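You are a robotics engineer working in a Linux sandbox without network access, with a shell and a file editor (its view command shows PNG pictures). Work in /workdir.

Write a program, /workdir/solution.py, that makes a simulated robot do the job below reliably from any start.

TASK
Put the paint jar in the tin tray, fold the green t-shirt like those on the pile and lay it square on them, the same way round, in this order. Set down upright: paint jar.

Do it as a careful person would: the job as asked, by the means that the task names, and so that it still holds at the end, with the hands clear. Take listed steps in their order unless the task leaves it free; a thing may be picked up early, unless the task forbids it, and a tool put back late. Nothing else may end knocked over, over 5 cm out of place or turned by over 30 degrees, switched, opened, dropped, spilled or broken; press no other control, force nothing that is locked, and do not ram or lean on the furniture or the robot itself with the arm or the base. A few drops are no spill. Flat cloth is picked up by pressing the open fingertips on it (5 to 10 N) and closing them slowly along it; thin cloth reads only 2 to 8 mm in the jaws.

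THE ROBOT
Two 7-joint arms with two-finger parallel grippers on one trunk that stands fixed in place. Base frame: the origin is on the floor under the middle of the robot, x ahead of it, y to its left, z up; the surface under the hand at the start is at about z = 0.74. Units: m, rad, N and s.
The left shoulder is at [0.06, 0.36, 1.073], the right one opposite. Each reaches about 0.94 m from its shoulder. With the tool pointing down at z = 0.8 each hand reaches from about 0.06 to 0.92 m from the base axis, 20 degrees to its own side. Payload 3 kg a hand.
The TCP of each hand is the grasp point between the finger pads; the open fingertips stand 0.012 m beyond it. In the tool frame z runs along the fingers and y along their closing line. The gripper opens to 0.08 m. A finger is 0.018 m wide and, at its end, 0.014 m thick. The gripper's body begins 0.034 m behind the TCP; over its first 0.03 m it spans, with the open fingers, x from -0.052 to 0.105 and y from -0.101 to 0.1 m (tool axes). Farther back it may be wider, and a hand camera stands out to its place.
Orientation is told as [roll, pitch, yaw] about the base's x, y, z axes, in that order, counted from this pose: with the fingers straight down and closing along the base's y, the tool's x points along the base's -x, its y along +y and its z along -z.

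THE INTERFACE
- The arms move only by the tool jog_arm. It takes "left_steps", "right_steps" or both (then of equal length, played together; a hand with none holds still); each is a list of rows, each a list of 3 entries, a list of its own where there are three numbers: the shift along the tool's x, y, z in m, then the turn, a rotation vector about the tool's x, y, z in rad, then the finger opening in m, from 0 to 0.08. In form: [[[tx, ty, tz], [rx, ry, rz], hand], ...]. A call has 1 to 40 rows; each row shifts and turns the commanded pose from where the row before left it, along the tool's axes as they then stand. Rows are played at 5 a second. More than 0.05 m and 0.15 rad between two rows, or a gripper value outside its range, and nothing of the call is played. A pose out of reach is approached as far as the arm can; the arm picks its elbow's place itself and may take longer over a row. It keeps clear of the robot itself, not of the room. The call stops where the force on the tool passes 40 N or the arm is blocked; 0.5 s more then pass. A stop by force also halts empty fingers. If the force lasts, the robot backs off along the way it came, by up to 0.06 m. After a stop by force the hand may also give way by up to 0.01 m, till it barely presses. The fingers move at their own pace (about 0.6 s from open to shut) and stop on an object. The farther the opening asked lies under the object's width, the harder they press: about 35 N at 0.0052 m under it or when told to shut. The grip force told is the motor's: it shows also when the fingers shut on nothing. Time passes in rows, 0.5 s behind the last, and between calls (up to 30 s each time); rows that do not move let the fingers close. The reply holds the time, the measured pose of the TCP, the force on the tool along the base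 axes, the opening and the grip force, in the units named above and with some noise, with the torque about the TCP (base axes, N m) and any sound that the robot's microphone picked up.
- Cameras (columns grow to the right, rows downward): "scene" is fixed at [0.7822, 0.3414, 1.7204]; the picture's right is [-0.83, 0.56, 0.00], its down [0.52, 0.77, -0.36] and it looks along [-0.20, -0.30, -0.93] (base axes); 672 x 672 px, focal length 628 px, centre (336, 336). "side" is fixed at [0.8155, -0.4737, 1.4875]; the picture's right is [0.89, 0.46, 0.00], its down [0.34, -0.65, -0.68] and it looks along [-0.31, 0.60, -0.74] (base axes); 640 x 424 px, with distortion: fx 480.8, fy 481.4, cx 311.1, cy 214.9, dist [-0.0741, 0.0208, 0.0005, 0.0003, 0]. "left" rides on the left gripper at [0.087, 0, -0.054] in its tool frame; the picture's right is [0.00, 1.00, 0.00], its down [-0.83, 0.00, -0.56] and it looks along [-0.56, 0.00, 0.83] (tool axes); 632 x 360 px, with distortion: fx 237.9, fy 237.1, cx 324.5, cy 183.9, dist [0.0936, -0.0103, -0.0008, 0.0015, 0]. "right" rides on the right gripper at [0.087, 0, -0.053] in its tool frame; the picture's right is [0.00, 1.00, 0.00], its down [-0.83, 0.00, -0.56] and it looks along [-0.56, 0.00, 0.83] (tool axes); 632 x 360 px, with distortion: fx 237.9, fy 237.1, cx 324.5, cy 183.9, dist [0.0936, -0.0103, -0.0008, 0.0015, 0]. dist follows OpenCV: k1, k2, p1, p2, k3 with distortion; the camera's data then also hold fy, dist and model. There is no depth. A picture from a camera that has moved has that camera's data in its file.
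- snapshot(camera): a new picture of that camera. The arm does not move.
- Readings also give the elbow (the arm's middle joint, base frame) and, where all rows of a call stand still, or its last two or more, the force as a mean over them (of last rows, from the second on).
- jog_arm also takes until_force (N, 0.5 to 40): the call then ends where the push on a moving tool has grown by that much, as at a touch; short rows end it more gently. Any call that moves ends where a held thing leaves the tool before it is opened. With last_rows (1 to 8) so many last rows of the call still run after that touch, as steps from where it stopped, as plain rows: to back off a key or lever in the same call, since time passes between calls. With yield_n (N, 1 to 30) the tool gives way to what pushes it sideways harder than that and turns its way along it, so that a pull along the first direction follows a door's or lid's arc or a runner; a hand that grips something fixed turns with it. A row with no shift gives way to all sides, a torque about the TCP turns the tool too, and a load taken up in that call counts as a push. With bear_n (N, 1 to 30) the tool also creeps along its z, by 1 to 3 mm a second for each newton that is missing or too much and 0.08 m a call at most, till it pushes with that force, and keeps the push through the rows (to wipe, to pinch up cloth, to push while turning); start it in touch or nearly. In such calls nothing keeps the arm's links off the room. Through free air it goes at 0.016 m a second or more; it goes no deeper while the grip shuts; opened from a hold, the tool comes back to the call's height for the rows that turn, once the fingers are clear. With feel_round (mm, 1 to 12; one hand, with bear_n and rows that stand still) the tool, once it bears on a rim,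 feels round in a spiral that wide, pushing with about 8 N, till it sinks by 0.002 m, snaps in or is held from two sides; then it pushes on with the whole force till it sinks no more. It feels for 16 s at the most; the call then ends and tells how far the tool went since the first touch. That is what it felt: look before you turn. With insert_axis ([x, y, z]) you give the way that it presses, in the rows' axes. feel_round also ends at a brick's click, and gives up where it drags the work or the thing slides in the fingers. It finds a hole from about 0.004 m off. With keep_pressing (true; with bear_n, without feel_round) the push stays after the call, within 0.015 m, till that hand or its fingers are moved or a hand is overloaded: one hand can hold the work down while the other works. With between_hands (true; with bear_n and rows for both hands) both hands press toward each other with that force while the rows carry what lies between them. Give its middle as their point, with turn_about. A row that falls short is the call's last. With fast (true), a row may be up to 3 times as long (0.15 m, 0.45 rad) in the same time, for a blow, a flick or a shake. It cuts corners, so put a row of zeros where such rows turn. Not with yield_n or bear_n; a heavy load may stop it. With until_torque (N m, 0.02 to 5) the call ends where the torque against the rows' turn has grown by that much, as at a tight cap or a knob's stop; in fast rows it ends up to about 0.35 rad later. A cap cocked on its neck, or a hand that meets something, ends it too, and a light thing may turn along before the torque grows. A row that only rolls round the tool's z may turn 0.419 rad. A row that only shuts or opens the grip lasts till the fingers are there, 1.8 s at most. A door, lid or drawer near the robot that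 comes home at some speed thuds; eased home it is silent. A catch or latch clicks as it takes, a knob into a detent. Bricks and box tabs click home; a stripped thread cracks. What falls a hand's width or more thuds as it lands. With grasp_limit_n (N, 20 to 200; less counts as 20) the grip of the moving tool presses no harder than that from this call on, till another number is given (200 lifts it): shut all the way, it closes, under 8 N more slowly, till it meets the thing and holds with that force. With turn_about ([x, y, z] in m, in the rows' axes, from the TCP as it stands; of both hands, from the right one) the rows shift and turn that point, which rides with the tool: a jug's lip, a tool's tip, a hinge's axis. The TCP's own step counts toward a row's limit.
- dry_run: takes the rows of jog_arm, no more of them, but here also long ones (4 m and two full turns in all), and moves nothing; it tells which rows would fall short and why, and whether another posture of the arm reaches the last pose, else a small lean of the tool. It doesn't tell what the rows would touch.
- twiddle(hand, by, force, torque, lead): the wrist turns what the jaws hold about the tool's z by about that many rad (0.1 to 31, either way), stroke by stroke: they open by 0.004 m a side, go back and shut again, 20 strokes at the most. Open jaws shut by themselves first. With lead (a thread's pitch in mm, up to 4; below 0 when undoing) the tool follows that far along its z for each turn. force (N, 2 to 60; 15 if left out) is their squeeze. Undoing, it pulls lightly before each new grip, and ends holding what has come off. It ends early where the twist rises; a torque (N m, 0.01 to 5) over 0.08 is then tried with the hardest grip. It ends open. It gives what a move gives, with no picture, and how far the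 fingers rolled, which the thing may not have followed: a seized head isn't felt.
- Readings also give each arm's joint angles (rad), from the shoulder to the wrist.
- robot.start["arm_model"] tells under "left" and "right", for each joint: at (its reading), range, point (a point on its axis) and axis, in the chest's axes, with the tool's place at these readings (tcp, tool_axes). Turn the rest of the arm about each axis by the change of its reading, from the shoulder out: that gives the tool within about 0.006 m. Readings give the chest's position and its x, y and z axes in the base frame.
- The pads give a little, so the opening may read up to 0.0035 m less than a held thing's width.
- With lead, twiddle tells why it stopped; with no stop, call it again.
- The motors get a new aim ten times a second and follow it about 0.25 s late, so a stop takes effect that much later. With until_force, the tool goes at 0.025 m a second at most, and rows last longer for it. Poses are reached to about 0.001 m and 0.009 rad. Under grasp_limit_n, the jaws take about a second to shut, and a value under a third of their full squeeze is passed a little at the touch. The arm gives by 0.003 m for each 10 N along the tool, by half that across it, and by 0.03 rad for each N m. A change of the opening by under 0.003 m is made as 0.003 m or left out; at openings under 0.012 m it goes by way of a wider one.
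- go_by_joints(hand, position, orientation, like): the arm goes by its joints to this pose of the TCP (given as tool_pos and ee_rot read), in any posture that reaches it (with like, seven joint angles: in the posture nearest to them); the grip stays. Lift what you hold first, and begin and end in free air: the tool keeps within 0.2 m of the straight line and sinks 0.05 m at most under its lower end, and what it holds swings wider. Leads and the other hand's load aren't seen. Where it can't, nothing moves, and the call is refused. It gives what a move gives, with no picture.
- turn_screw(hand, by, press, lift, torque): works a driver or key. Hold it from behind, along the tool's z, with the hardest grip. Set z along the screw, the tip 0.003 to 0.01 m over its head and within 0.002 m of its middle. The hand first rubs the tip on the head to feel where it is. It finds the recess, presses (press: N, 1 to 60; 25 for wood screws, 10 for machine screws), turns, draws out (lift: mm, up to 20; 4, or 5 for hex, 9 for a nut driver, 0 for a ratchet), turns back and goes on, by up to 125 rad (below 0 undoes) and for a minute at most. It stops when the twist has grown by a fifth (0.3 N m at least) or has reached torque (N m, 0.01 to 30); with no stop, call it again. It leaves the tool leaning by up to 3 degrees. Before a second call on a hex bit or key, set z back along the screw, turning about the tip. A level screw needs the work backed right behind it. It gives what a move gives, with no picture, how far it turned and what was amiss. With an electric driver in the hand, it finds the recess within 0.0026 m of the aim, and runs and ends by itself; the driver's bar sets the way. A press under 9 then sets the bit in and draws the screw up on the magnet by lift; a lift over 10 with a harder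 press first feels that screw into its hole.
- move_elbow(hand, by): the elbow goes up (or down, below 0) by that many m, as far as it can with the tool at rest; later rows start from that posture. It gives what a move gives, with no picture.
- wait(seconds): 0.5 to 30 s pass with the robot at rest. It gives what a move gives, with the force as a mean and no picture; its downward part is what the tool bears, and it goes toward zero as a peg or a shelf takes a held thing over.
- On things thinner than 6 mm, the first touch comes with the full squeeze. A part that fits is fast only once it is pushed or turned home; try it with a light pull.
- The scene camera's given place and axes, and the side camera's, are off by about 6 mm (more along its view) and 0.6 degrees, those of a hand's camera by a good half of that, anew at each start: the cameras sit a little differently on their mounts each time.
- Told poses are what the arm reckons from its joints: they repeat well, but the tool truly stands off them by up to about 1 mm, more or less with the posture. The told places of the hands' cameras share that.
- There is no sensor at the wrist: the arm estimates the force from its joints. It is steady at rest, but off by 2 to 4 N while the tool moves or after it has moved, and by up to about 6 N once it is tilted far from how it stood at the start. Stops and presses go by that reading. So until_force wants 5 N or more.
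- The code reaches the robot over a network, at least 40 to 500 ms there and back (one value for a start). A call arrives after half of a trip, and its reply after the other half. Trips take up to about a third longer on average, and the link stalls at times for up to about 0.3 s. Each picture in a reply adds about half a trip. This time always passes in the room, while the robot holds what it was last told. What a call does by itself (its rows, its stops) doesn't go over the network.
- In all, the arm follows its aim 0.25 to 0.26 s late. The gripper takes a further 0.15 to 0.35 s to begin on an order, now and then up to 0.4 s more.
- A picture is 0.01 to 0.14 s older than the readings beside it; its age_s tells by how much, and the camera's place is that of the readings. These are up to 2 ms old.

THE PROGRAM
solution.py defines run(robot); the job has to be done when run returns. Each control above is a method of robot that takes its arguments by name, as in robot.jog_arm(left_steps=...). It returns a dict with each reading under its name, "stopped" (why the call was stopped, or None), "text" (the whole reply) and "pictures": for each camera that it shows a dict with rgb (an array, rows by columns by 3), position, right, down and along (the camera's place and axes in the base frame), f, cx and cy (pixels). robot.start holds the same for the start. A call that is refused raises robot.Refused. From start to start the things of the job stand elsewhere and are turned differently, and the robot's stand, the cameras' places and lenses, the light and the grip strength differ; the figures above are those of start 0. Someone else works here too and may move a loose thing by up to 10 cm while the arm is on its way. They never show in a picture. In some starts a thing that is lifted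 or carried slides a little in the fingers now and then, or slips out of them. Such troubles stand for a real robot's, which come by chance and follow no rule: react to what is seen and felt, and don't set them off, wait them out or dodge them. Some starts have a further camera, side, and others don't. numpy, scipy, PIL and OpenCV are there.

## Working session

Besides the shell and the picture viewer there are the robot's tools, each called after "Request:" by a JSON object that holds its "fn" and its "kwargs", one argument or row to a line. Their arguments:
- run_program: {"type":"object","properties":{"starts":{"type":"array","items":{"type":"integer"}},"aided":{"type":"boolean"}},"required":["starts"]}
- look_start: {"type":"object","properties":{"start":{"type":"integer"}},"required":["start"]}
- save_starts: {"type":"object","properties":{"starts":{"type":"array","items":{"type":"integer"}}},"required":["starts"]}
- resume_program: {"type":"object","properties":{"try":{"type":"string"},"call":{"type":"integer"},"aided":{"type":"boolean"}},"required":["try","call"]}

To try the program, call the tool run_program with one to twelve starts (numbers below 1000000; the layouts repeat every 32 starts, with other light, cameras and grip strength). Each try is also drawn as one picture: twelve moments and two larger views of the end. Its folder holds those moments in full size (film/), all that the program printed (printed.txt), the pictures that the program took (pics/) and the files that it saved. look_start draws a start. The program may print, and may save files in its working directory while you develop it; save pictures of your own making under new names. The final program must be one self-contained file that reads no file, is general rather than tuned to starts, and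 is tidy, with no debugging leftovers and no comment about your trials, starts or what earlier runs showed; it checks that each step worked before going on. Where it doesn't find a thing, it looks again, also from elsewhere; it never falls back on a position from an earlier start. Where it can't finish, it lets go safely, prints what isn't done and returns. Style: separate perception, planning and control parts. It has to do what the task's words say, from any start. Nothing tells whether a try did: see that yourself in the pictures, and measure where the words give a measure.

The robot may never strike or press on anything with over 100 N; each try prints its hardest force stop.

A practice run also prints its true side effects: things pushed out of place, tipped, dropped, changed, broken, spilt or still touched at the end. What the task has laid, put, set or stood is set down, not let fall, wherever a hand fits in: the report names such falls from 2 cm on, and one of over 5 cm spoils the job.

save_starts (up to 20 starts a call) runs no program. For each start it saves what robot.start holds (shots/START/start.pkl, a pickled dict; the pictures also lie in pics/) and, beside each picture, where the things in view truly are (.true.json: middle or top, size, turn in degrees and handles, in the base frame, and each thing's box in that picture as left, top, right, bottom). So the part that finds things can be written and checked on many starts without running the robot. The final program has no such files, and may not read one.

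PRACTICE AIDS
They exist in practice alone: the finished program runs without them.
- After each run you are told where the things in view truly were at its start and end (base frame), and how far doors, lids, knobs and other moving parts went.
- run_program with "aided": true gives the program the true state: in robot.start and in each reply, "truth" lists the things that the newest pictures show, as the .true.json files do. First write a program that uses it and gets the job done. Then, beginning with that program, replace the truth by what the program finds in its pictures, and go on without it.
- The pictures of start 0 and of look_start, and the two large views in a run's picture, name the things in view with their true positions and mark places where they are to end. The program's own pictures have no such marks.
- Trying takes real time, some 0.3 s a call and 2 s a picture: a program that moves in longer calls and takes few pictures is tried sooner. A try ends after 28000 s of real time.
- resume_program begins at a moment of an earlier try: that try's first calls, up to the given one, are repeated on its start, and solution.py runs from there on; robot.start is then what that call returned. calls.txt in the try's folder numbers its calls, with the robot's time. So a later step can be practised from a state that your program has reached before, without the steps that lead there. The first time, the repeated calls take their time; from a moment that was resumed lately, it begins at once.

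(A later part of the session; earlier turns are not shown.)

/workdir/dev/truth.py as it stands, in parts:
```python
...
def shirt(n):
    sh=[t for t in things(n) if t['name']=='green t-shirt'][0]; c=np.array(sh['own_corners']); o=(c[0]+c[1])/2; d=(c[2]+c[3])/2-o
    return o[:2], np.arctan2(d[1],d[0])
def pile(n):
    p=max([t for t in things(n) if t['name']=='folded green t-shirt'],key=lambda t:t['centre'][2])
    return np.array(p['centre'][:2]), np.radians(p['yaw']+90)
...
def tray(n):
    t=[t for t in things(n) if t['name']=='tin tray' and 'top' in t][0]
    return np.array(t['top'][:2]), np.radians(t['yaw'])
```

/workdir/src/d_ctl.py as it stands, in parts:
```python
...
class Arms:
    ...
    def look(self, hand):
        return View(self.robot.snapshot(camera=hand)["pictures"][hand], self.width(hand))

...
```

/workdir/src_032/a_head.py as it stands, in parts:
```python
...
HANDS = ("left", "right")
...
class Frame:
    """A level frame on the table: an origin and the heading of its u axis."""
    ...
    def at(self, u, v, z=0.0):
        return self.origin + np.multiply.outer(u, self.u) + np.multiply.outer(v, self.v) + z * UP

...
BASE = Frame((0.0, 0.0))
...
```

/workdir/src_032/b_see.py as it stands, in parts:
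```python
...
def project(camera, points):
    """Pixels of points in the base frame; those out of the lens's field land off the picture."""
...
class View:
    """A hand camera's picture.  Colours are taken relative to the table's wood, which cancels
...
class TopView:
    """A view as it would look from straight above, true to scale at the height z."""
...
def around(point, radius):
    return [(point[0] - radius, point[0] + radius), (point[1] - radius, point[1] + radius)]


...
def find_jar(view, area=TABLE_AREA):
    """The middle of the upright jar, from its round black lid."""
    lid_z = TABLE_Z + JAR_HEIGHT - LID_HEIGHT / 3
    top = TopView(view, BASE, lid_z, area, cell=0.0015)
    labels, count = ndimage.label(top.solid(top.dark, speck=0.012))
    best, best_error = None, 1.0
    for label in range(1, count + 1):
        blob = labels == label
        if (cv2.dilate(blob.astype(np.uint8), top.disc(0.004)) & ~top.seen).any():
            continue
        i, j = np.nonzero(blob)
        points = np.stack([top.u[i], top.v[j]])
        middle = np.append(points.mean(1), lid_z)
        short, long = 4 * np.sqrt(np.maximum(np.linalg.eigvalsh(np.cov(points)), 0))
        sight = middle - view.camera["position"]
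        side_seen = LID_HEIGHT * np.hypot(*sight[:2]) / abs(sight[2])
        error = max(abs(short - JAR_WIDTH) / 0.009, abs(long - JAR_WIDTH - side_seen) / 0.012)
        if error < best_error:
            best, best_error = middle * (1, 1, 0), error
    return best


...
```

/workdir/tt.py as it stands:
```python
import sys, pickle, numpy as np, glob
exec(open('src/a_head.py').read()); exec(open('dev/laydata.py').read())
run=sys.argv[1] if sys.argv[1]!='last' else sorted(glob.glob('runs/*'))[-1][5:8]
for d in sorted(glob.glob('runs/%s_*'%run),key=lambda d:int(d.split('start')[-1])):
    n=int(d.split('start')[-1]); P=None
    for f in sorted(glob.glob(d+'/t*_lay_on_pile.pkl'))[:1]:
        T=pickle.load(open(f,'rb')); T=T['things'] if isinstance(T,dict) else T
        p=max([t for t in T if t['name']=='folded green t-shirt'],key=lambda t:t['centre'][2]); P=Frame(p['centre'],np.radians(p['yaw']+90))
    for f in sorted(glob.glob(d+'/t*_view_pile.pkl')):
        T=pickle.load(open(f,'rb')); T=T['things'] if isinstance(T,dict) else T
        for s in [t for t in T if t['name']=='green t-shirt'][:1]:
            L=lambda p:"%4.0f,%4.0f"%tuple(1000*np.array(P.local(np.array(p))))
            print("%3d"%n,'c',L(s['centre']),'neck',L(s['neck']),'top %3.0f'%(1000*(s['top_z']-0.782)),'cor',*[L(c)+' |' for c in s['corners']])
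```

Request:
{"fn": "run_program", "kwargs": {
  "starts": [0,1,2,3,5,7,13,22,29,17,9,12],
  "aided": true
}}

```text
start 0: the program ran to its end; ended at 141 s after 79 calls; force stops 0; side effects: none; picture: runs/034_start0/film.png
truly, at the start (base frame, m): paint jar middle [0.762, 0.219, 0.764], turned -107.0 degrees; tin tray top [0.775, 0.363, 0.744], turned -75.0 degrees; green t-shirt middle [0.687, -0.167, 0.742], its own corners (two of the hem, then the upper outer ends) [[0.455, -0.332, 0.742], [0.456, 0.001, 0.742], [0.803, 0.085, 0.743], [0.801, -0.42, 0.743]], the middle of its top edge [0.89, -0.168, 0.742], 100% lying open; folded green t-shirt middle [0.506, 0.278, 0.771], turned -92.0 degrees; folded green t-shirt middle [0.504, 0.267, 0.75], turned -94.0 degrees; tin tray middle [0.775, 0.363, 0.75], turned -75.0 degrees
truly, at the end (base frame, m): paint jar middle [0.777, 0.367, 0.768], turned -107.0 degrees; tin tray top [0.775, 0.363, 0.744], turned -75.0 degrees; green t-shirt middle [0.496, 0.264, 0.792], its own corners (two of the hem, then the upper outer ends) [[0.616, 0.343, 0.783], [0.585, 0.172, 0.775], [0.527, 0.305, 0.791], [0.515, 0.225, 0.783]], the middle of its top edge [0.602, 0.263, 0.789], 28% lying open; folded green t-shirt middle [0.506, 0.278, 0.771], turned -92.0 degrees; folded green t-shirt middle [0.504, 0.267, 0.75], turned -94.0 degrees; tin tray middle [0.775, 0.363, 0.75], turned -75.0 degrees
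B(len 0.435 w 0.171 0.181) B(len 0.216 w 0.180 0.182)

start 1: the program ran to its end; ended at 135 s after 76 calls; force stops 0; side effects: none; picture: runs/034_start1/film.png
truly, at the start (base frame, m): paint jar middle [0.612, 0.181, 0.764], turned -23.0 degrees; tin tray top [0.837, 0.258, 0.744], turned -104.0 degrees; green t-shirt middle [0.628, -0.182, 0.742], its own corners (two of the hem, then the upper outer ends) [[0.427, -0.384, 0.742], [0.372, -0.056, 0.742], [0.7, 0.086, 0.743], [0.783, -0.412, 0.743]], the middle of its top edge [0.828, -0.149, 0.742], 100% lying open; folded green t-shirt middle [0.538, 0.379, 0.771], turned -89.0 degrees; folded green t-shirt middle [0.537, 0.37, 0.75], turned -92.0 degrees; tin tray middle [0.837, 0.258, 0.75], turned -104.0 degrees
truly, at the end (base frame, m): paint jar middle [0.837, 0.255, 0.768], turned -23.0 degrees; tin tray top [0.837, 0.258, 0.744], turned -104.0 degrees; green t-shirt middle [0.518, 0.366, 0.793], its own corners (two of the hem, then the upper outer ends) [[0.626, 0.448, 0.789], [0.618, 0.278, 0.78], [0.546, 0.412, 0.791], [0.524, 0.349, 0.783]], the middle of its top edge [0.587, 0.367, 0.798], 28% lying open; folded green t-shirt middle [0.538, 0.379, 0.771], turned -89.0 degrees; folded green t-shirt middle [0.537, 0.37, 0.75], turned -92.0 degrees
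B(len 0.448 w 0.191 0.186) B(len 0.232 w 0.191 0.192)

start 2: the program ran to its end; ended at 149 s after 75 calls; force stops 0; side effects: none; picture: runs/034_start2/film.png
truly, at the start (base frame, m): paint jar middle [0.718, 0.163, 0.764], turned 61.0 degrees; tin tray top [0.758, 0.363, 0.744], turned -104.0 degrees; green t-shirt middle [0.644, -0.183, 0.742], its own corners (two of the hem, then the upper outer ends) [[0.411, -0.347, 0.742], [0.414, -0.014, 0.742], [0.762, 0.068, 0.743], [0.756, -0.437, 0.743]], the middle of its top edge [0.847, -0.185, 0.742], 100% lying open; folded green t-shirt middle [0.522, 0.376, 0.771], turned -82.0 degrees; folded green t-shirt middle [0.524, 0.373, 0.75], turned -84.0 degrees; tin tray middle [0.758, 0.363, 0.75], turned -104.0 degrees
truly, at the end (base frame, m): paint jar middle [0.756, 0.362, 0.768], turned 61.0 degrees; tin tray top [0.758, 0.363, 0.744], turned -104.0 degrees; green t-shirt middle [0.514, 0.356, 0.792], its own corners (two of the hem, then the upper outer ends) [[0.61, 0.453, 0.784], [0.617, 0.281, 0.775], [0.543, 0.399, 0.791], [0.547, 0.323, 0.784]], the middle of its top edge [0.623, 0.385, 0.784], 29% lying open; folded green t-shirt middle [0.522, 0.376, 0.771], turned -82.0 degrees; folded green t-shirt middle [0.524, 0.373, 0.75], turned -84.0 degrees; tin tray middle [0.758, 0.363, 0.75], turned -104.0 degrees
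B(len 0.428 w 0.184 0.181) B(len 0.217 w 0.187 0.182)

start 3: the program ran to its end; ended at 152 s after 78 calls; force stops 0; side effects: none; picture: runs/034_start3/film.png
truly, at the start (base frame, m): paint jar middle [0.785, 0.201, 0.764], turned 78.0 degrees; tin tray top [0.752, 0.381, 0.744], turned -112.0 degrees; green t-shirt middle [0.645, -0.192, 0.742], its own corners (two of the hem, then the upper outer ends) [[0.434, -0.384, 0.742], [0.396, -0.054, 0.742], [0.73, 0.071, 0.743], [0.788, -0.43, 0.743]], the middle of its top edge [0.846, -0.169, 0.742], 100% lying open; folded green t-shirt middle [0.518, 0.344, 0.771], turned -99.0 degrees; folded green t-shirt middle [0.514, 0.331, 0.75], turned -102.0 degrees; tin tray middle [0.752, 0.381, 0.75], turned -112.0 degrees
truly, at the end (base frame, m): paint jar middle [0.752, 0.381, 0.768], turned 78.0 degrees; tin tray top [0.752, 0.381, 0.744], turned -112.0 degrees; green t-shirt middle [0.498, 0.348, 0.795], its own corners (two of the hem, then the upper outer ends) [[0.606, 0.379, 0.783], [0.579, 0.255, 0.788], [0.519, 0.353, 0.791], [0.469, 0.304, 0.783]], the middle of its top edge [0.607, 0.354, 0.79], 27% lying open; folded green t-shirt middle [0.518, 0.344, 0.771], turned -99.0 degrees; folded green t-shirt middle [0.514, 0.331, 0.75], turned -102.0 degrees; tin tray middle [0.752, 0.381, 0.75], turned -112.0 degrees
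B(len 0.437 w 0.175 0.182) B(len 0.218 w 0.182 0.182)

start 5: the program ran to its end; ended at 139 s after 80 calls; force stops 0; side effects: none; picture: runs/034_start5/film.png
truly, at the start (base frame, m): paint jar middle [0.752, 0.16, 0.764], turned 116.0 degrees; tin tray top [0.812, 0.373, 0.744], turned -120.0 degrees; green t-shirt middle [0.717, -0.141, 0.742], its own corners (two of the hem, then the upper outer ends) [[0.47, -0.282, 0.742], [0.504, 0.049, 0.742], [0.857, 0.099, 0.743], [0.805, -0.403, 0.743]], the middle of its top edge [0.919, -0.161, 0.742], 100% lying open; folded green t-shirt middle [0.568, 0.3, 0.771], turned -79.0 degrees; folded green t-shirt middle [0.57, 0.298, 0.75], turned -81.0 degrees
truly, at the end (base frame, m): paint jar middle [0.81, 0.369, 0.768], turned 116.0 degrees; tin tray top [0.812, 0.373, 0.744], turned -120.0 degrees; green t-shirt middle [0.55, 0.271, 0.79], its own corners (two of the hem, then the upper outer ends) [[0.65, 0.382, 0.783], [0.647, 0.207, 0.762], [0.569, 0.285, 0.791], [0.565, 0.233, 0.783]], the middle of its top edge [0.651, 0.297, 0.789], 28% lying open; folded green t-shirt middle [0.568, 0.3, 0.771], turned -79.0 degrees; folded green t-shirt middle [0.57, 0.298, 0.75], turned -81.0 degrees; tin tray middle [0.812, 0.373, 0.75], turned -120.0 degrees
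B(len 0.431 w 0.187 0.180) B(len 0.211 w 0.191 0.182)

start 7: the program ran to its end; ended at 167 s after 79 calls; force stops 0; side effects: none; picture: runs/034_start7/film.png
truly, at the start (base frame, m): paint jar middle [0.613, 0.112, 0.764], turned 14.0 degrees; tin tray top [0.773, 0.364, 0.744], turned -80.0 degrees; green t-shirt middle [0.693, -0.156, 0.742], its own corners (two of the hem, then the upper outer ends) [[0.466, -0.328, 0.742], [0.458, 0.005, 0.742], [0.802, 0.099, 0.743], [0.814, -0.405, 0.743]], the middle of its top edge [0.896, -0.151, 0.742], 100% lying open; folded green t-shirt middle [0.51, 0.316, 0.771], turned -83.0 degrees; folded green t-shirt middle [0.512, 0.312, 0.75], turned -86.0 degrees; tin tray middle [0.773, 0.364, 0.75], turned -80.0 degrees
truly, at the end (base frame, m): paint jar middle [0.771, 0.36, 0.768], turned 14.0 degrees; tin tray top [0.773, 0.364, 0.744], turned -80.0 degrees; green t-shirt middle [0.48, 0.296, 0.797], its own corners (two of the hem, then the upper outer ends) [[0.521, 0.315, 0.84], [0.583, 0.232, 0.787], [0.524, 0.307, 0.788], [0.504, 0.266, 0.782]], the middle of its top edge [0.52, 0.301, 0.803], 23% lying open; folded green t-shirt middle [0.51, 0.316, 0.771], turned -83.0 degrees; folded green t-shirt middle [0.512, 0.312, 0.75], turned -86.0 degrees; tin tray middle [0.773, 0.364, 0.75], turned -80.0 degrees
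B(len 0.442 w 0.178 0.183) B(len 0.228 w 0.184 0.183)

start 13: the program ran to its end; ended at 131 s after 75 calls; force stops 0; side effects: none; picture: runs/034_start13/film.png
truly, at the start (base frame, m): paint jar middle [0.626, 0.203, 0.764], turned -127.0 degrees; tin tray top [0.683, 0.376, 0.744], turned -113.0 degrees; green t-shirt middle [0.494, -0.108, 0.742], its own corners (two of the hem, then the upper outer ends) [[0.27, -0.284, 0.742], [0.256, 0.049, 0.742], [0.598, 0.149, 0.743], [0.619, -0.355, 0.743]], the middle of its top edge [0.697, -0.099, 0.742], 100% lying open; folded green t-shirt middle [0.427, 0.287, 0.771], turned -96.0 degrees; tin tray middle [0.683, 0.376, 0.75], turned -113.0 degrees; folded green t-shirt middle [0.424, 0.273, 0.75], turned -99.0 degrees
truly, at the end (base frame, m): paint jar middle [0.688, 0.373, 0.768], turned -127.0 degrees; tin tray top [0.683, 0.376, 0.744], turned -113.0 degrees; green t-shirt middle [0.41, 0.28, 0.793], its own corners (two of the hem, then the upper outer ends) [[0.512, 0.316, 0.783], [0.497, 0.211, 0.787], [0.451, 0.312, 0.794], [0.423, 0.23, 0.783]], the middle of its top edge [0.52, 0.27, 0.787], 27% lying open; folded green t-shirt middle [0.427, 0.287, 0.771], turned -96.0 degrees; folded green t-shirt middle [0.424, 0.273, 0.75], turned -99.0 degrees; tin tray middle [0.683, 0.376, 0.75], turned -113.0 degrees
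B(len 0.447 w 0.180 0.186) B(len 0.231 w 0.192 0.188)

start 22: the program ran to its end; ended at 140 s after 74 calls; force stops 0; side effects: none; picture: runs/034_start22/film.png
truly, at the start (base frame, m): paint jar middle [0.78, 0.175, 0.764], turned -163.0 degrees; tin tray top [0.663, 0.377, 0.744], turned -60.0 degrees; green t-shirt middle [0.55, -0.16, 0.742], its own corners (two of the hem, then the upper outer ends) [[0.294, -0.286, 0.742], [0.349, 0.043, 0.742], [0.705, 0.07, 0.743], [0.621, -0.428, 0.743]], the middle of its top edge [0.75, -0.194, 0.742], 100% lying open; folded green t-shirt middle [0.418, 0.286, 0.771], turned -95.0 degrees; folded green t-shirt middle [0.416, 0.273, 0.75], turned -97.0 degrees; tin tray middle [0.663, 0.377, 0.75], turned -60.0 degrees
truly, at the end (base frame, m): paint jar middle [0.666, 0.378, 0.768], turned -163.0 degrees; tin tray top [0.663, 0.377, 0.744], turned -60.0 degrees; green t-shirt middle [0.406, 0.275, 0.793], its own corners (two of the hem, then the upper outer ends) [[0.525, 0.348, 0.783], [0.48, 0.195, 0.787], [0.424, 0.265, 0.791], [0.416, 0.23, 0.783]], the middle of its top edge [0.509, 0.265, 0.79], 26% lying open; folded green t-shirt middle [0.418, 0.286, 0.771], turned -95.0 degrees; folded green t-shirt middle [0.416, 0.273, 0.75], turned -97.0 degrees; tin tray middle [0.663, 0.377, 0.75], turned -60.0 degrees
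B(len 0.437 w 0.176 0.181) B(len 0.220 w 0.181 0.181)

start 29: the program ran to its end; ended at 187 s after 87 calls; force stops 0; side effects: none; picture: runs/034_start29/film.png
truly, at the start (base frame, m): paint jar middle [0.724, 0.197, 0.764], turned -137.0 degrees; tin tray top [0.811, 0.34, 0.744], turned -79.0 degrees; green t-shirt middle [0.668, -0.168, 0.742], its own corners (two of the hem, then the upper outer ends) [[0.435, -0.333, 0.742], [0.438, 0.0, 0.742], [0.785, 0.083, 0.743], [0.781, -0.422, 0.743]], the middle of its top edge [0.871, -0.17, 0.742], 100% lying open; folded green t-shirt middle [0.568, 0.385, 0.771], turned -78.0 degrees; folded green t-shirt middle [0.57, 0.383, 0.75], turned -81.0 degrees; tin tray middle [0.811, 0.34, 0.75], turned -79.0 degrees
truly, at the end (base frame, m): paint jar middle [0.814, 0.339, 0.768], turned -134.0 degrees; tin tray top [0.811, 0.34, 0.744], turned -79.0 degrees; green t-shirt middle [0.565, 0.372, 0.793], its own corners (two of the hem, then the upper outer ends) [[0.668, 0.471, 0.781], [0.67, 0.309, 0.787], [0.582, 0.425, 0.795], [0.598, 0.335, 0.783]], the middle of its top edge [0.666, 0.386, 0.79], 27% lying open; folded green t-shirt middle [0.568, 0.385, 0.771], turned -78.0 degrees; folded green t-shirt middle [0.57, 0.383, 0.75], turned -81.0 degrees; tin tray middle [0.811, 0.34, 0.75], turned -79.0 degrees
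B(len 0.438 w 0.180 0.182) B(len 0.222 w 0.184 0.182)

start 17: the program ran to its end; ended at 155 s after 84 calls; force stops 0; side effects: none; picture: runs/034_start17/film.png
truly, at the start (base frame, m): paint jar middle [0.619, 0.181, 0.764], turned 31.0 degrees; tin tray top [0.654, 0.335, 0.744], turned -89.0 degrees; green t-shirt middle [0.51, -0.17, 0.742], its own corners (two of the hem, then the upper outer ends) [[0.3, -0.363, 0.742], [0.26, -0.033, 0.742], [0.594, 0.094, 0.743], [0.654, -0.407, 0.743]], the middle of its top edge [0.711, -0.146, 0.742], 100% lying open; folded green t-shirt middle [0.418, 0.343, 0.771], turned -77.0 degrees; folded green t-shirt middle [0.42, 0.341, 0.75], turned -79.0 degrees; tin tray middle [0.654, 0.335, 0.75], turned -89.0 degrees
truly, at the end (base frame, m): paint jar middle [0.658, 0.326, 0.768], turned 32.0 degrees; tin tray top [0.654, 0.335, 0.744], turned -89.0 degrees; green t-shirt middle [0.412, 0.33, 0.793], its own corners (two of the hem, then the upper outer ends) [[0.485, 0.415, 0.783], [0.508, 0.271, 0.787], [0.443, 0.383, 0.793], [0.443, 0.296, 0.783]], the middle of its top edge [0.522, 0.365, 0.783], 29% lying open; folded green t-shirt middle [0.418, 0.343, 0.771], turned -77.0 degrees; folded green t-shirt middle [0.42, 0.341, 0.75], turned -79.0 degrees; tin tray middle [0.654, 0.335, 0.75], turned -89.0 degrees
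B(len 0.439 w 0.176 0.180) B(len 0.231 w 0.182 0.182)

start 9: the program ran to its end; ended at 195 s after 100 calls; force stops 0; side effects: none; picture: runs/034_start9/film.png
truly, at the start (base frame, m): paint jar middle [0.743, 0.203, 0.764], turned -86.0 degrees; tin tray top [0.742, 0.406, 0.744], turned -95.0 degrees; green t-shirt middle [0.558, -0.112, 0.742], its own corners (two of the hem, then the upper outer ends) [[0.351, -0.308, 0.742], [0.307, 0.022, 0.742], [0.639, 0.153, 0.743], [0.705, -0.347, 0.743]], the middle of its top edge [0.759, -0.085, 0.742], 100% lying open; folded green t-shirt middle [0.484, 0.356, 0.771], turned -79.0 degrees; folded green t-shirt middle [0.486, 0.354, 0.75], turned -82.0 degrees; tin tray middle [0.742, 0.406, 0.75], turned -95.0 degrees
truly, at the end (base frame, m): paint jar middle [0.743, 0.404, 0.768], turned -82.0 degrees; tin tray top [0.742, 0.406, 0.744], turned -95.0 degrees; green t-shirt middle [0.462, 0.341, 0.796], its own corners (two of the hem, then the upper outer ends) [[0.554, 0.396, 0.783], [0.574, 0.299, 0.787], [0.473, 0.351, 0.8], [0.457, 0.297, 0.782]], the middle of its top edge [0.562, 0.38, 0.791], 24% lying open; folded green t-shirt middle [0.484, 0.356, 0.771], turned -79.0 degrees; folded green t-shirt middle [0.486, 0.354, 0.75], turned -82.0 degrees; tin tray middle [0.742, 0.406, 0.75], turned -95.0 degrees
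! set_jar_down 18.2 gap 0.002 stopped in row 3 (left hand): the held thing left the tool; the comman
Taking the jar again: stopped in row 3 (left hand): the held thing left the tool; the commanded pose is now the measured one
! set_jar_down 38.2 gap 0.200 stopped in row 1 (left hand): the held thing left the tool; the comman
Taking the jar again: stopped in row 1 (left hand): the held thing left the tool; the commanded pose is now the measured one
B(len 0.439 w 0.178 0.176) B(len 0.224 w 0.178 0.178)

start 12: the program ran to its end; ended at 96 s after 87 calls; force stops 0; side effects: none; picture: runs/034_start12/film.png
truly, at the start (base frame, m): paint jar middle [0.801, 0.166, 0.764], turned 95.0 degrees; tin tray top [0.859, 0.311, 0.744], turned -101.0 degrees; green t-shirt middle [0.641, -0.193, 0.742], its own corners (two of the hem, then the upper outer ends) [[0.419, -0.371, 0.742], [0.401, -0.039, 0.742], [0.742, 0.065, 0.744], [0.769, -0.439, 0.743]], the middle of its top edge [0.844, -0.182, 0.742], 100% lying open; folded green t-shirt middle [0.572, 0.329, 0.771], turned -89.0 degrees; folded green t-shirt middle [0.571, 0.32, 0.75], turned -91.0 degrees
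truly, at the end (base frame, m): paint jar middle [0.801, 0.166, 0.764], turned 95.0 degrees; tin tray top [0.859, 0.311, 0.744], turned -101.0 degrees; green t-shirt middle [0.641, -0.193, 0.742], its own corners (two of the hem, then the upper outer ends) [[0.419, -0.371, 0.742], [0.401, -0.039, 0.742], [0.742, 0.065, 0.744], [0.769, -0.439, 0.743]], the middle of its top edge [0.844, -0.182, 0.742], 100% lying open; folded green t-shirt middle [0.572, 0.329, 0.771], turned -89.0 degrees; folded green t-shirt middle [0.571, 0.32, 0.75], turned -91.0 degrees
Not done: the jar in the tray, the shirt folded, the shirt on the pile (the upright paint jar was not found).
```

```bash
cd /workdir && python3 tt.py last; python3 vv.py last pile0,pile1
```

```text
  0 c   -9,  -4 neck   99,   6 top  42 cor   94,-108 |  101,  98 | -101,  82 |  -87, -89 |
  0 c  -10, -14 neck   96, -12 top  34 cor  106,  86 |  -98,  77 |  -99, -97 |   92,-120 |
  1 c  -17,  -6 neck   95,   4 top  38 cor   80,-117 |   88,  97 | -105,  88 |  -99,-103 |
  1 c  -20, -13 neck   49, -13 top  52 cor   82,-116 |   89,  67 | -105,  83 | -103,-115 |
  2 c  -11, -15 neck  100,  -1 top  40 cor   79,-123 |   91,  90 | -113,  54 |  -99,-103 |
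  2 c  -11, -19 neck  101,  -5 top  32 cor   93,-111 |   92,  87 | -114,  54 | -106,-113 |
  3 c  -20,   5 neck   86,  35 top  45 cor   93,  89 | -112,  77 | -110, -75 |   85, -92 |
  3 c  -20,   1 neck   86,  24 top  43 cor   95,  79 | -103,  85 | -114, -84 |   86, -98 |
  5 c  -23, -13 neck   82,   9 top  42 cor   81,-124 |   88,  90 | -106,  76 | -111, -95 |
  5 c  -23, -25 neck   81, -19 top  36 cor   74,-131 |   90,  80 | -108,  62 | -119,-116 |
  7 c  -21,  -6 neck   93,  16 top  41 cor   76,-106 |   74, 102 | -123,  68 |  -97, -99 |
  7 c  -32, -16 neck    8, -16 top  60 cor   78,-110 |   -7,  64 | -123,  66 | -100,-116 |
  9 c  -26,  -1 neck   81,  26 top  51 cor   76, -90 |   77,  93 | -119,  57 | -110, -82 |
  9 c  -24, -11 neck   81,   9 top  41 cor   77, -95 |   76,  77 | -114,  59 | -108,-102 |
 13 c  -16,  -1 neck   96,  15 top  39 cor   90,  95 | -109,  71 |  -95, -94 |   81, -93 |
 13 c  -16,  -9 neck   94,  -7 top  38 cor   80,  87 | -109,  68 | -108, -99 |   84,-103 |
 17 c   -8,  -5 neck  105,   7 top  38 cor  104, -86 |   96,  97 | -100,  75 | -100, -87 |
 17 c   -9, -11 neck  106,  -2 top  35 cor  103, -99 |   92,  91 |  -99,  73 | -106,-102 |
 22 c  -10,  -3 neck   96,  11 top  41 cor   96,  96 | -101,  72 |  -90, -87 |   84, -98 |
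 22 c  -11, -12 neck   92, -13 top  36 cor  100,  80 |  -97,  72 | -105, -88 |   89,-104 |
 29 c   -5,  -1 neck  101,   5 top  47 cor   82,-108 |  107,  94 |  -86,  82 | -100, -81 |
 29 c   -6, -12 neck   96, -19 top  32 cor   89,-112 |  109,  82 | -104,  59 | -111, -93 |
```

View /workdir/tmp/a.png

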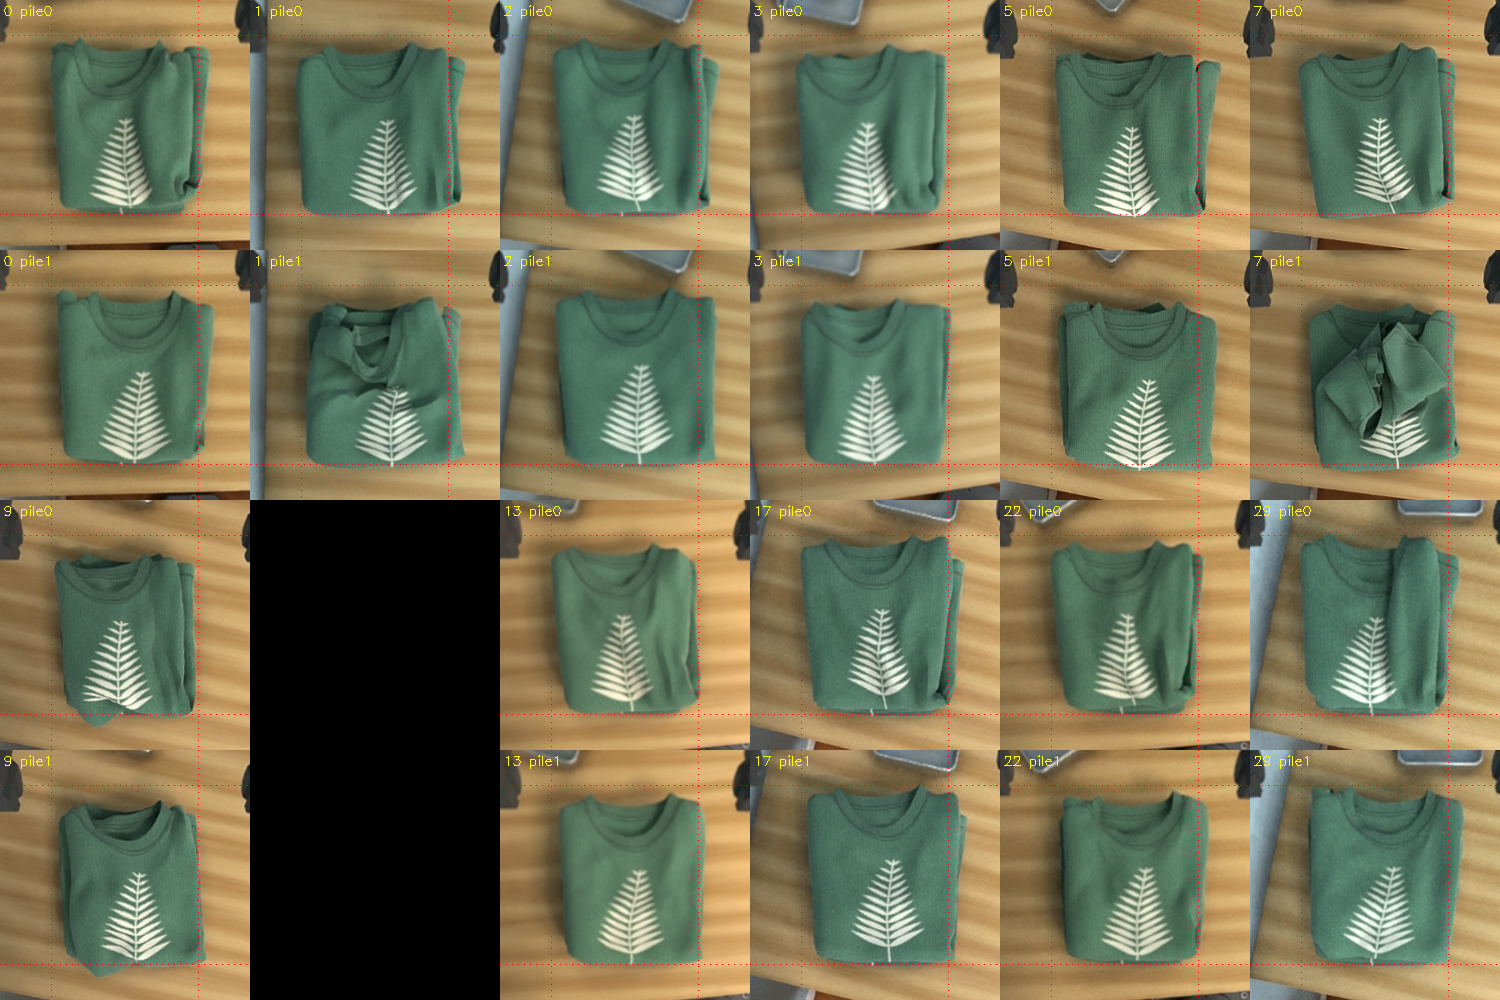

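```bash
cd /workdir && cut -c1-150 runs/034_start12/log.txt | sed -n 1,14p; ls runs/034_start12/*.pkl | wc -l; python3 - <<'EOF'
import pickle,glob,cv2,numpy as np
exec(open('src/a_head.py').read()+open('src/b_see.py').read())
fs=sorted(glob.glob('runs/034_start12/v*.pkl'))
ims=[]
for f in fs[2:8]:
    p,w=pickle.load(open(f,'rb')); v=View(p,w); j=find_jar(v); print(f[-28:],j)
    ims.append(p['rgb'][...,::-1])
a=np.vstack([np.hstack(ims[:2]),np.hstack(ims[2:4])])
p=pickle.load(open(sorted(glob.glob('runs/034_start9/v*_fold_in_half.pkl'))[-1],'rb'))[0]['rgb'][...,::-1]
q=pickle.load(open(sorted(glob.glob('runs/034_start9/v*_view_pile.pkl'))[0],'rb'))[0]['rgb'][...,::-1]
z=lambda p:cv2.resize(p[40:280,105:527],(632,360),interpolation=cv2.INTER_CUBIC)
cv2.imwrite('tmp/a.png',np.vstack([a,np.hstack([z(p),z(q)])]))
EOF
```

```text
   1.6 start          n5   gap 0.001 l [0.52  0.28  1.161] w0.0799 F[0 1 1] r [ 0.58 -0.17  1.16] w0.0799 F[2 0 1] el 0.35 q 0.1 0.1 0.0 1.5 | 0.2 0.1
   4.8 grip_jar       n9   gap 0.003 l [0.768 0.16  0.898] w0.0799 F[ 0  0 -2] el 0.30 q 0.2 0.1 -0.1 1.0 | 
   5.9 grip_jar       n2   gap 0.001 l [0.802 0.162 0.816] w0.0799 F[-2  1  1] el 0.29 q 0.2 0.1 -0.1 1.0 | 
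== grip_jar 
   8.0 put_jar_in_tray n7   gap 0.001 l [0.802 0.162 0.899] w0.0799 F[ 1  1 -3] el 0.29 q 0.2 0.1 -0.1 1.1 | 
  11.2 put_jar_in_tray n9   gap 0.002 l [0.521 0.28  1.16 ] w0.0799 F[0 0 0] el 0.35 q 0.1 0.1 0.0 1.5 | 
  13.5 put_jar_in_tray n3   gap 0.002 l [0.599 0.32  1.12 ] w0.0799 F[1 0 0] el 0.35 q 0.0 0.0 0.0 1.4 | 
  15.9 put_jar_in_tray n4   gap 0.001 l [0.44 0.28 1.12] w0.0799 F[-1 -1  1] el 0.35 q 0.1 0.1 0.1 1.5 | 
  18.7 grip_jar       n10  gap 0.002 l [0.77  0.16  0.899] w0.0799 F[ 0  1 -1] el 0.30 q 0.2 0.1 -0.1 1.0 | 
  19.9 grip_jar       n2   gap 0.002 l [0.802 0.16  0.815] w0.0799 F[-1  1  0] el 0.29 q 0.2 0.1 -0.1 1.0 | 
== grip_jar 
  22.2 put_jar_in_tray n7   gap 0.001 l [0.801 0.161 0.9  ] w0.0799 F[ 1  0 -1] el 0.29 q 0.2 0.1 -0.1 1.1 | 
  24.8 put_jar_in_tray n9   gap 0.003 l [0.518 0.28  1.159] w0.0799 F[ 0 -1 -1] el 0.35 q 0.1 0.1 0.0 1.5 | 
  27.7 grip_jar       n9   gap 0.003 l [0.769 0.158 0.899] w0.0799 F[0 1 0] el 0.30 q 0.2 0.1 -0.1 1.0 | 
89
rt12/v03_put_jar_in_tray.pkl [0.79991087 0.15962649 0.        ]
034_start12/v04_grip_jar.pkl [0.80201838 0.16159412 0.        ]
034_start12/v05_grip_jar.pkl None
rt12/v06_put_jar_in_tray.pkl [0.79994369 0.15975512 0.        ]
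rt12/v07_put_jar_in_tray.pkl None
rt12/v08_put_jar_in_tray.pkl None
```

View /workdir/tmp/a.png

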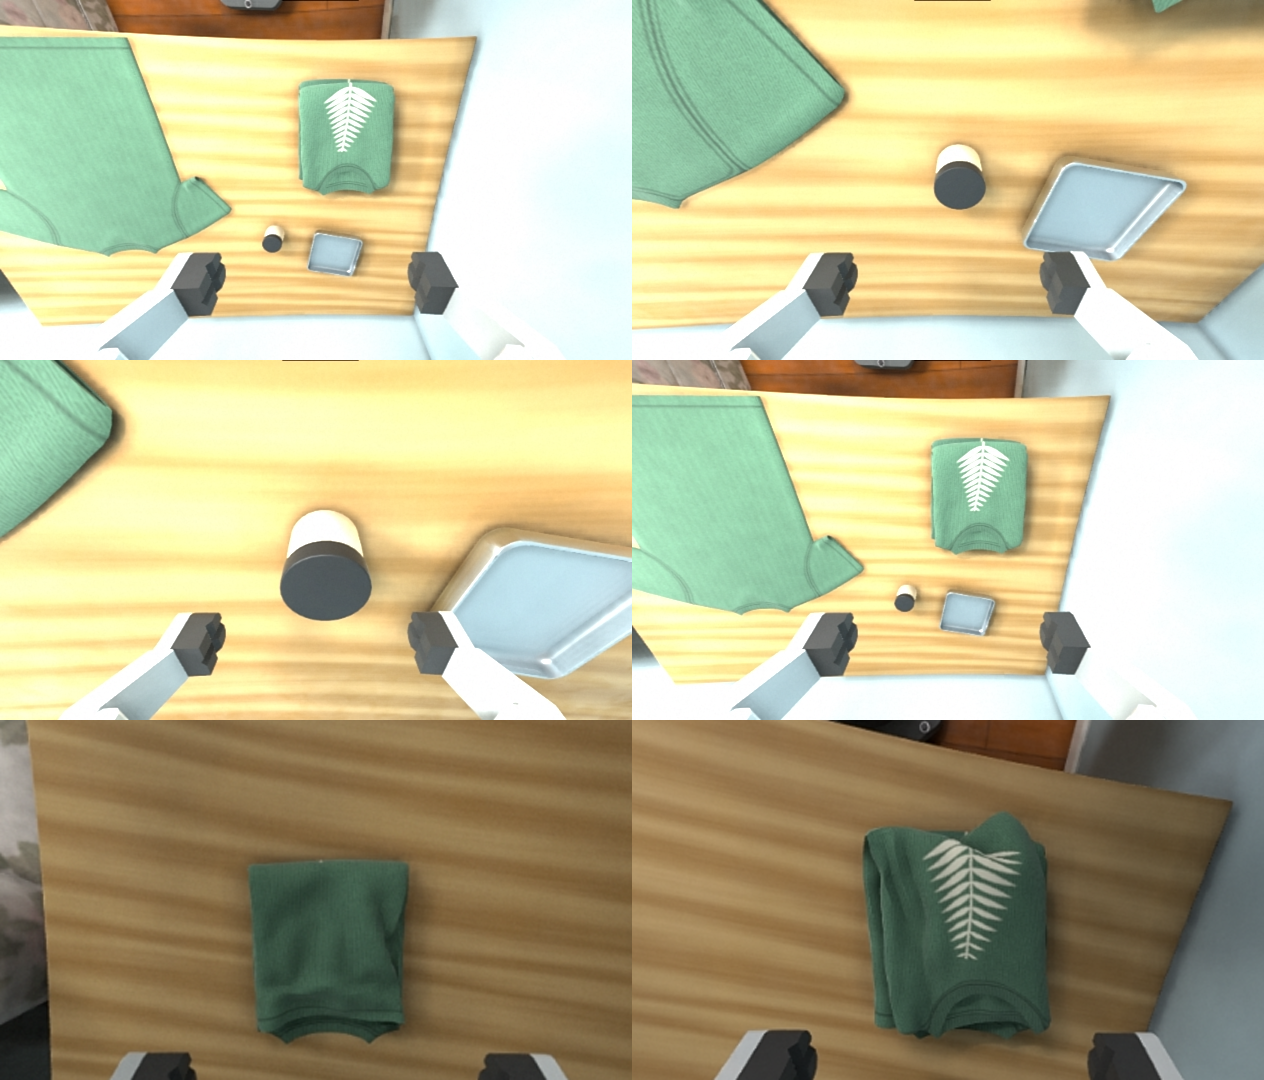

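```bash
cd /workdir && cat > cs.py <<'EOF'
import pickle,glob,cv2,numpy as np,sys
exec(open('src/a_head.py').read()+open('src/b_see.py').read())
sys.path.insert(0,'dev'); import truth
rows=[]
def samp(v,pts):
    c,r=project(v.camera,np.array(pts)); ok=(c>2)&(c<629)&(r>2)&(r<230)
    if ok.sum()<1: return np.full(3,np.nan)
    return np.median(v.layers[r[ok].astype(int),c[ok].astype(int),:3],0)
def one(tag,n,p):
    v=View(p,0.08); J=truth.jar(n); T=Frame(*truth.tray(n)); P=Frame(*truth.pile(n)); S=Frame(*truth.shirt(n))
    rgb=p['rgb'].astype(float); w=(np.abs(v.layers[...,0])<0.05)&(np.abs(v.layers[...,1])<0.05)
    g=np.array([(a,b) for a in(-1,0,1) for b in(-1,0,1)])
    lid=samp(v,Frame(J).at(*(0.008*g.T),0.788)); tray=samp(v,T.at(*(0.03*g.T),0.745))
    cl=samp(v,np.vstack([P.at(0.03*g[:,0],0.07+0*g[:,1],0.782),S.at(0.2+0.1*g[:,0],0.1*g[:,1],0.742)]))
    rows.append((tag,np.median(rgb[w],0),lid,tray,cl))
for f in sorted(glob.glob('shots/*/start.pkl')):
    n=int(f.split('/')[1]); s=pickle.load(open(f,'rb'))
    for h in HANDS: one('%d%s'%(n,h[0]),n,s['pictures'][h])
for f in glob.glob('runs/03[24]*/v0[1-5]*.pkl')+glob.glob('runs/034_start12/v0[6-9]*.pkl'):
    one(f[5:-4].replace('start','').replace('put_jar_in_tray',''),int(f.split('/')[1].split('start')[1]),pickle.load(open(f,'rb'))[0])
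np.set_printoptions(precision=2,suppress=True)
def show(r): print('%-22s'%r[0],r[1].astype(int),'lid',r[2],'tray',r[3],'cloth',r[4])
print('brightest'); [show(r) for r in sorted(rows,key=lambda r:-r[1][1])[:12]]
print('darkest'); [show(r) for r in sorted(rows,key=lambda r:r[1][1])[:3]]
for k,name in((2,'lid'),(3,'tray'),(4,'cloth')):
    A=np.array([r[k] for r in rows]); A=A[~np.isnan(A[:,0])]; B=np.c_[A,A[:,0]+A[:,1],A[:,0]-0.8*A[:,1]]
    print(name,len(A)); print(np.percentile(B,[0,3,50,97,100],axis=0).T)
EOF
python3 cs.py
```

```text
brightest
034_12/v05_grip_jar    [255 237 156] lid [ 0.17  0.41 -0.87] tray [0.24 0.44 0.03] cloth [nan nan nan]
034_12/v08_            [255 233 157] lid [ 0.17  0.4  -0.77] tray [0.23 0.42 0.03] cloth [ 0.42  0.19 -0.22]
034_12/v02_            [254 222 148] lid [nan nan nan] tray [nan nan nan] cloth [ 0.46  0.21 -0.2 ]
034_12/v04_grip_jar    [254 220 146] lid [ 0.22  0.42 -0.85] tray [ 0.28  0.44 -0.  ] cloth [nan nan nan]
12l                    [253 218 146] lid [nan nan nan] tray [nan nan nan] cloth [ 0.46  0.2  -0.23]
034_12/v01_            [254 218 145] lid [nan nan nan] tray [nan nan nan] cloth [ 0.47  0.21 -0.22]
034_12/v07_            [253 217 145] lid [nan nan nan] tray [nan nan nan] cloth [ 0.47  0.21 -0.21]
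034_12/v03_            [252 215 143] lid [nan nan nan] tray [nan nan nan] cloth [ 0.48  0.21 -0.22]
034_12/v06_            [253 215 144] lid [nan nan nan] tray [nan nan nan] cloth [ 0.48  0.21 -0.23]
034_12/v09_            [251 208 136] lid [nan nan nan] tray [nan nan nan] cloth [ 0.51  0.23 -0.09]
13l                    [197 157 100] lid [ 0.24  0.4  -0.79] tray [ 0.31  0.43 -0.01] cloth [ 0.49  0.2  -0.15]
034_13/v02_            [192 153  97] lid [ 0.24  0.4  -0.85] tray [ 0.31  0.43 -0.04] cloth [ 0.52  0.19 -0.29]
darkest
137r                   [104  86  56] lid [ 0.31  0.46 -1.05] tray [ 0.36  0.46 -0.15] cloth [ 0.56  0.22 -0.28]
245l                   [107  89  58] lid [ 0.29  0.45 -0.94] tray [ 0.33  0.46 -0.09] cloth [ 0.55  0.22 -0.26]
0l                     [122  99  63] lid [ 0.28  0.44 -0.9 ] tray [ 0.34  0.46 -0.03] cloth [ 0.54  0.22 -0.24]
lid 153
[[-0.04  0.2   0.28  0.31  0.32]
 [-0.03  0.4   0.43  0.46  0.46]
 [-1.11 -1.05 -0.94 -0.79  0.11]
 [-0.07  0.62  0.71  0.77  0.78]
 [-0.16 -0.1  -0.07 -0.04  0.01]]
tray 135
[[ 0.17  0.27  0.33  0.35  0.36]
 [ 0.32  0.43  0.45  0.46  0.47]
 [-0.21 -0.18 -0.08  0.02  0.07]
 [ 0.49  0.69  0.78  0.81  0.82]
 [-0.11 -0.07 -0.03 -0.01 -0.01]]
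cloth 183
[[ 0.42  0.48  0.53  0.55  0.56]
 [ 0.19  0.19  0.21  0.23  0.24]
 [-0.47 -0.43 -0.31 -0.18 -0.09]
 [ 0.61  0.69  0.73  0.76  0.78]
 [ 0.27  0.31  0.37  0.38  0.39]]
```

```bash
cd /workdir && python3 - <<'EOF'
import pickle,glob,cv2,numpy as np
src=(open('src/a_head.py').read()+open('src/b_see.py').read()).replace("        if error < best_error:","        print('   ',middle.round(3),'%.4f %.4f side %.4f err %.2f'%(short,long,side_seen,error))\n        if error < best_error:").replace("            continue\n        i, j = np.nonzero(blob)","            print('    cut',blob.sum()); continue\n        i, j = np.nonzero(blob)")
exec(src)
ims=[]
for f in ['034_start12/v05_grip_jar','034_start12/v07_put_jar_in_tray','034_start12/v08_put_jar_in_tray','034_start0/v05_grip_jar']:
    p,w=pickle.load(open('runs/'+f+'.pkl','rb')); v=View(p,w); print(f); J=(0.801,0.166) if '12' in f else (0.762,0.219)
    find_jar(v,around(J,0.16))
    t=TopView(v,BASE,0.783,around(J,0.08),cell=0.0006)
    im=cv2.remap(p['rgb'],*project(p,BASE.at(*np.meshgrid(t.u,t.v,indexing='ij'),0.783)),1)[...,::-1].copy(); m=im.copy(); m[t.dark]=(0,0,255); m[~t.seen]//=2
    ims.append(np.vstack([im[:260,:260],m[:260,:260]]))
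cv2.imwrite('tmp/a.png',np.hstack(ims))
EOF
```

```text
034_start12/v05_grip_jar
    [0.803 0.162 0.783] 0.0441 0.0445 side 0.0141 err 1.13
034_start12/v07_put_jar_in_tray
    [0.8   0.16  0.783] 0.0386 0.0436 side 0.0118 err 1.02
034_start12/v08_put_jar_in_tray
    [0.801 0.16  0.783] 0.0377 0.0414 side 0.0113 err 1.16
034_start0/v05_grip_jar
    [0.767 0.221 0.783] 0.0450 0.0519 side 0.0140 err 0.51
```

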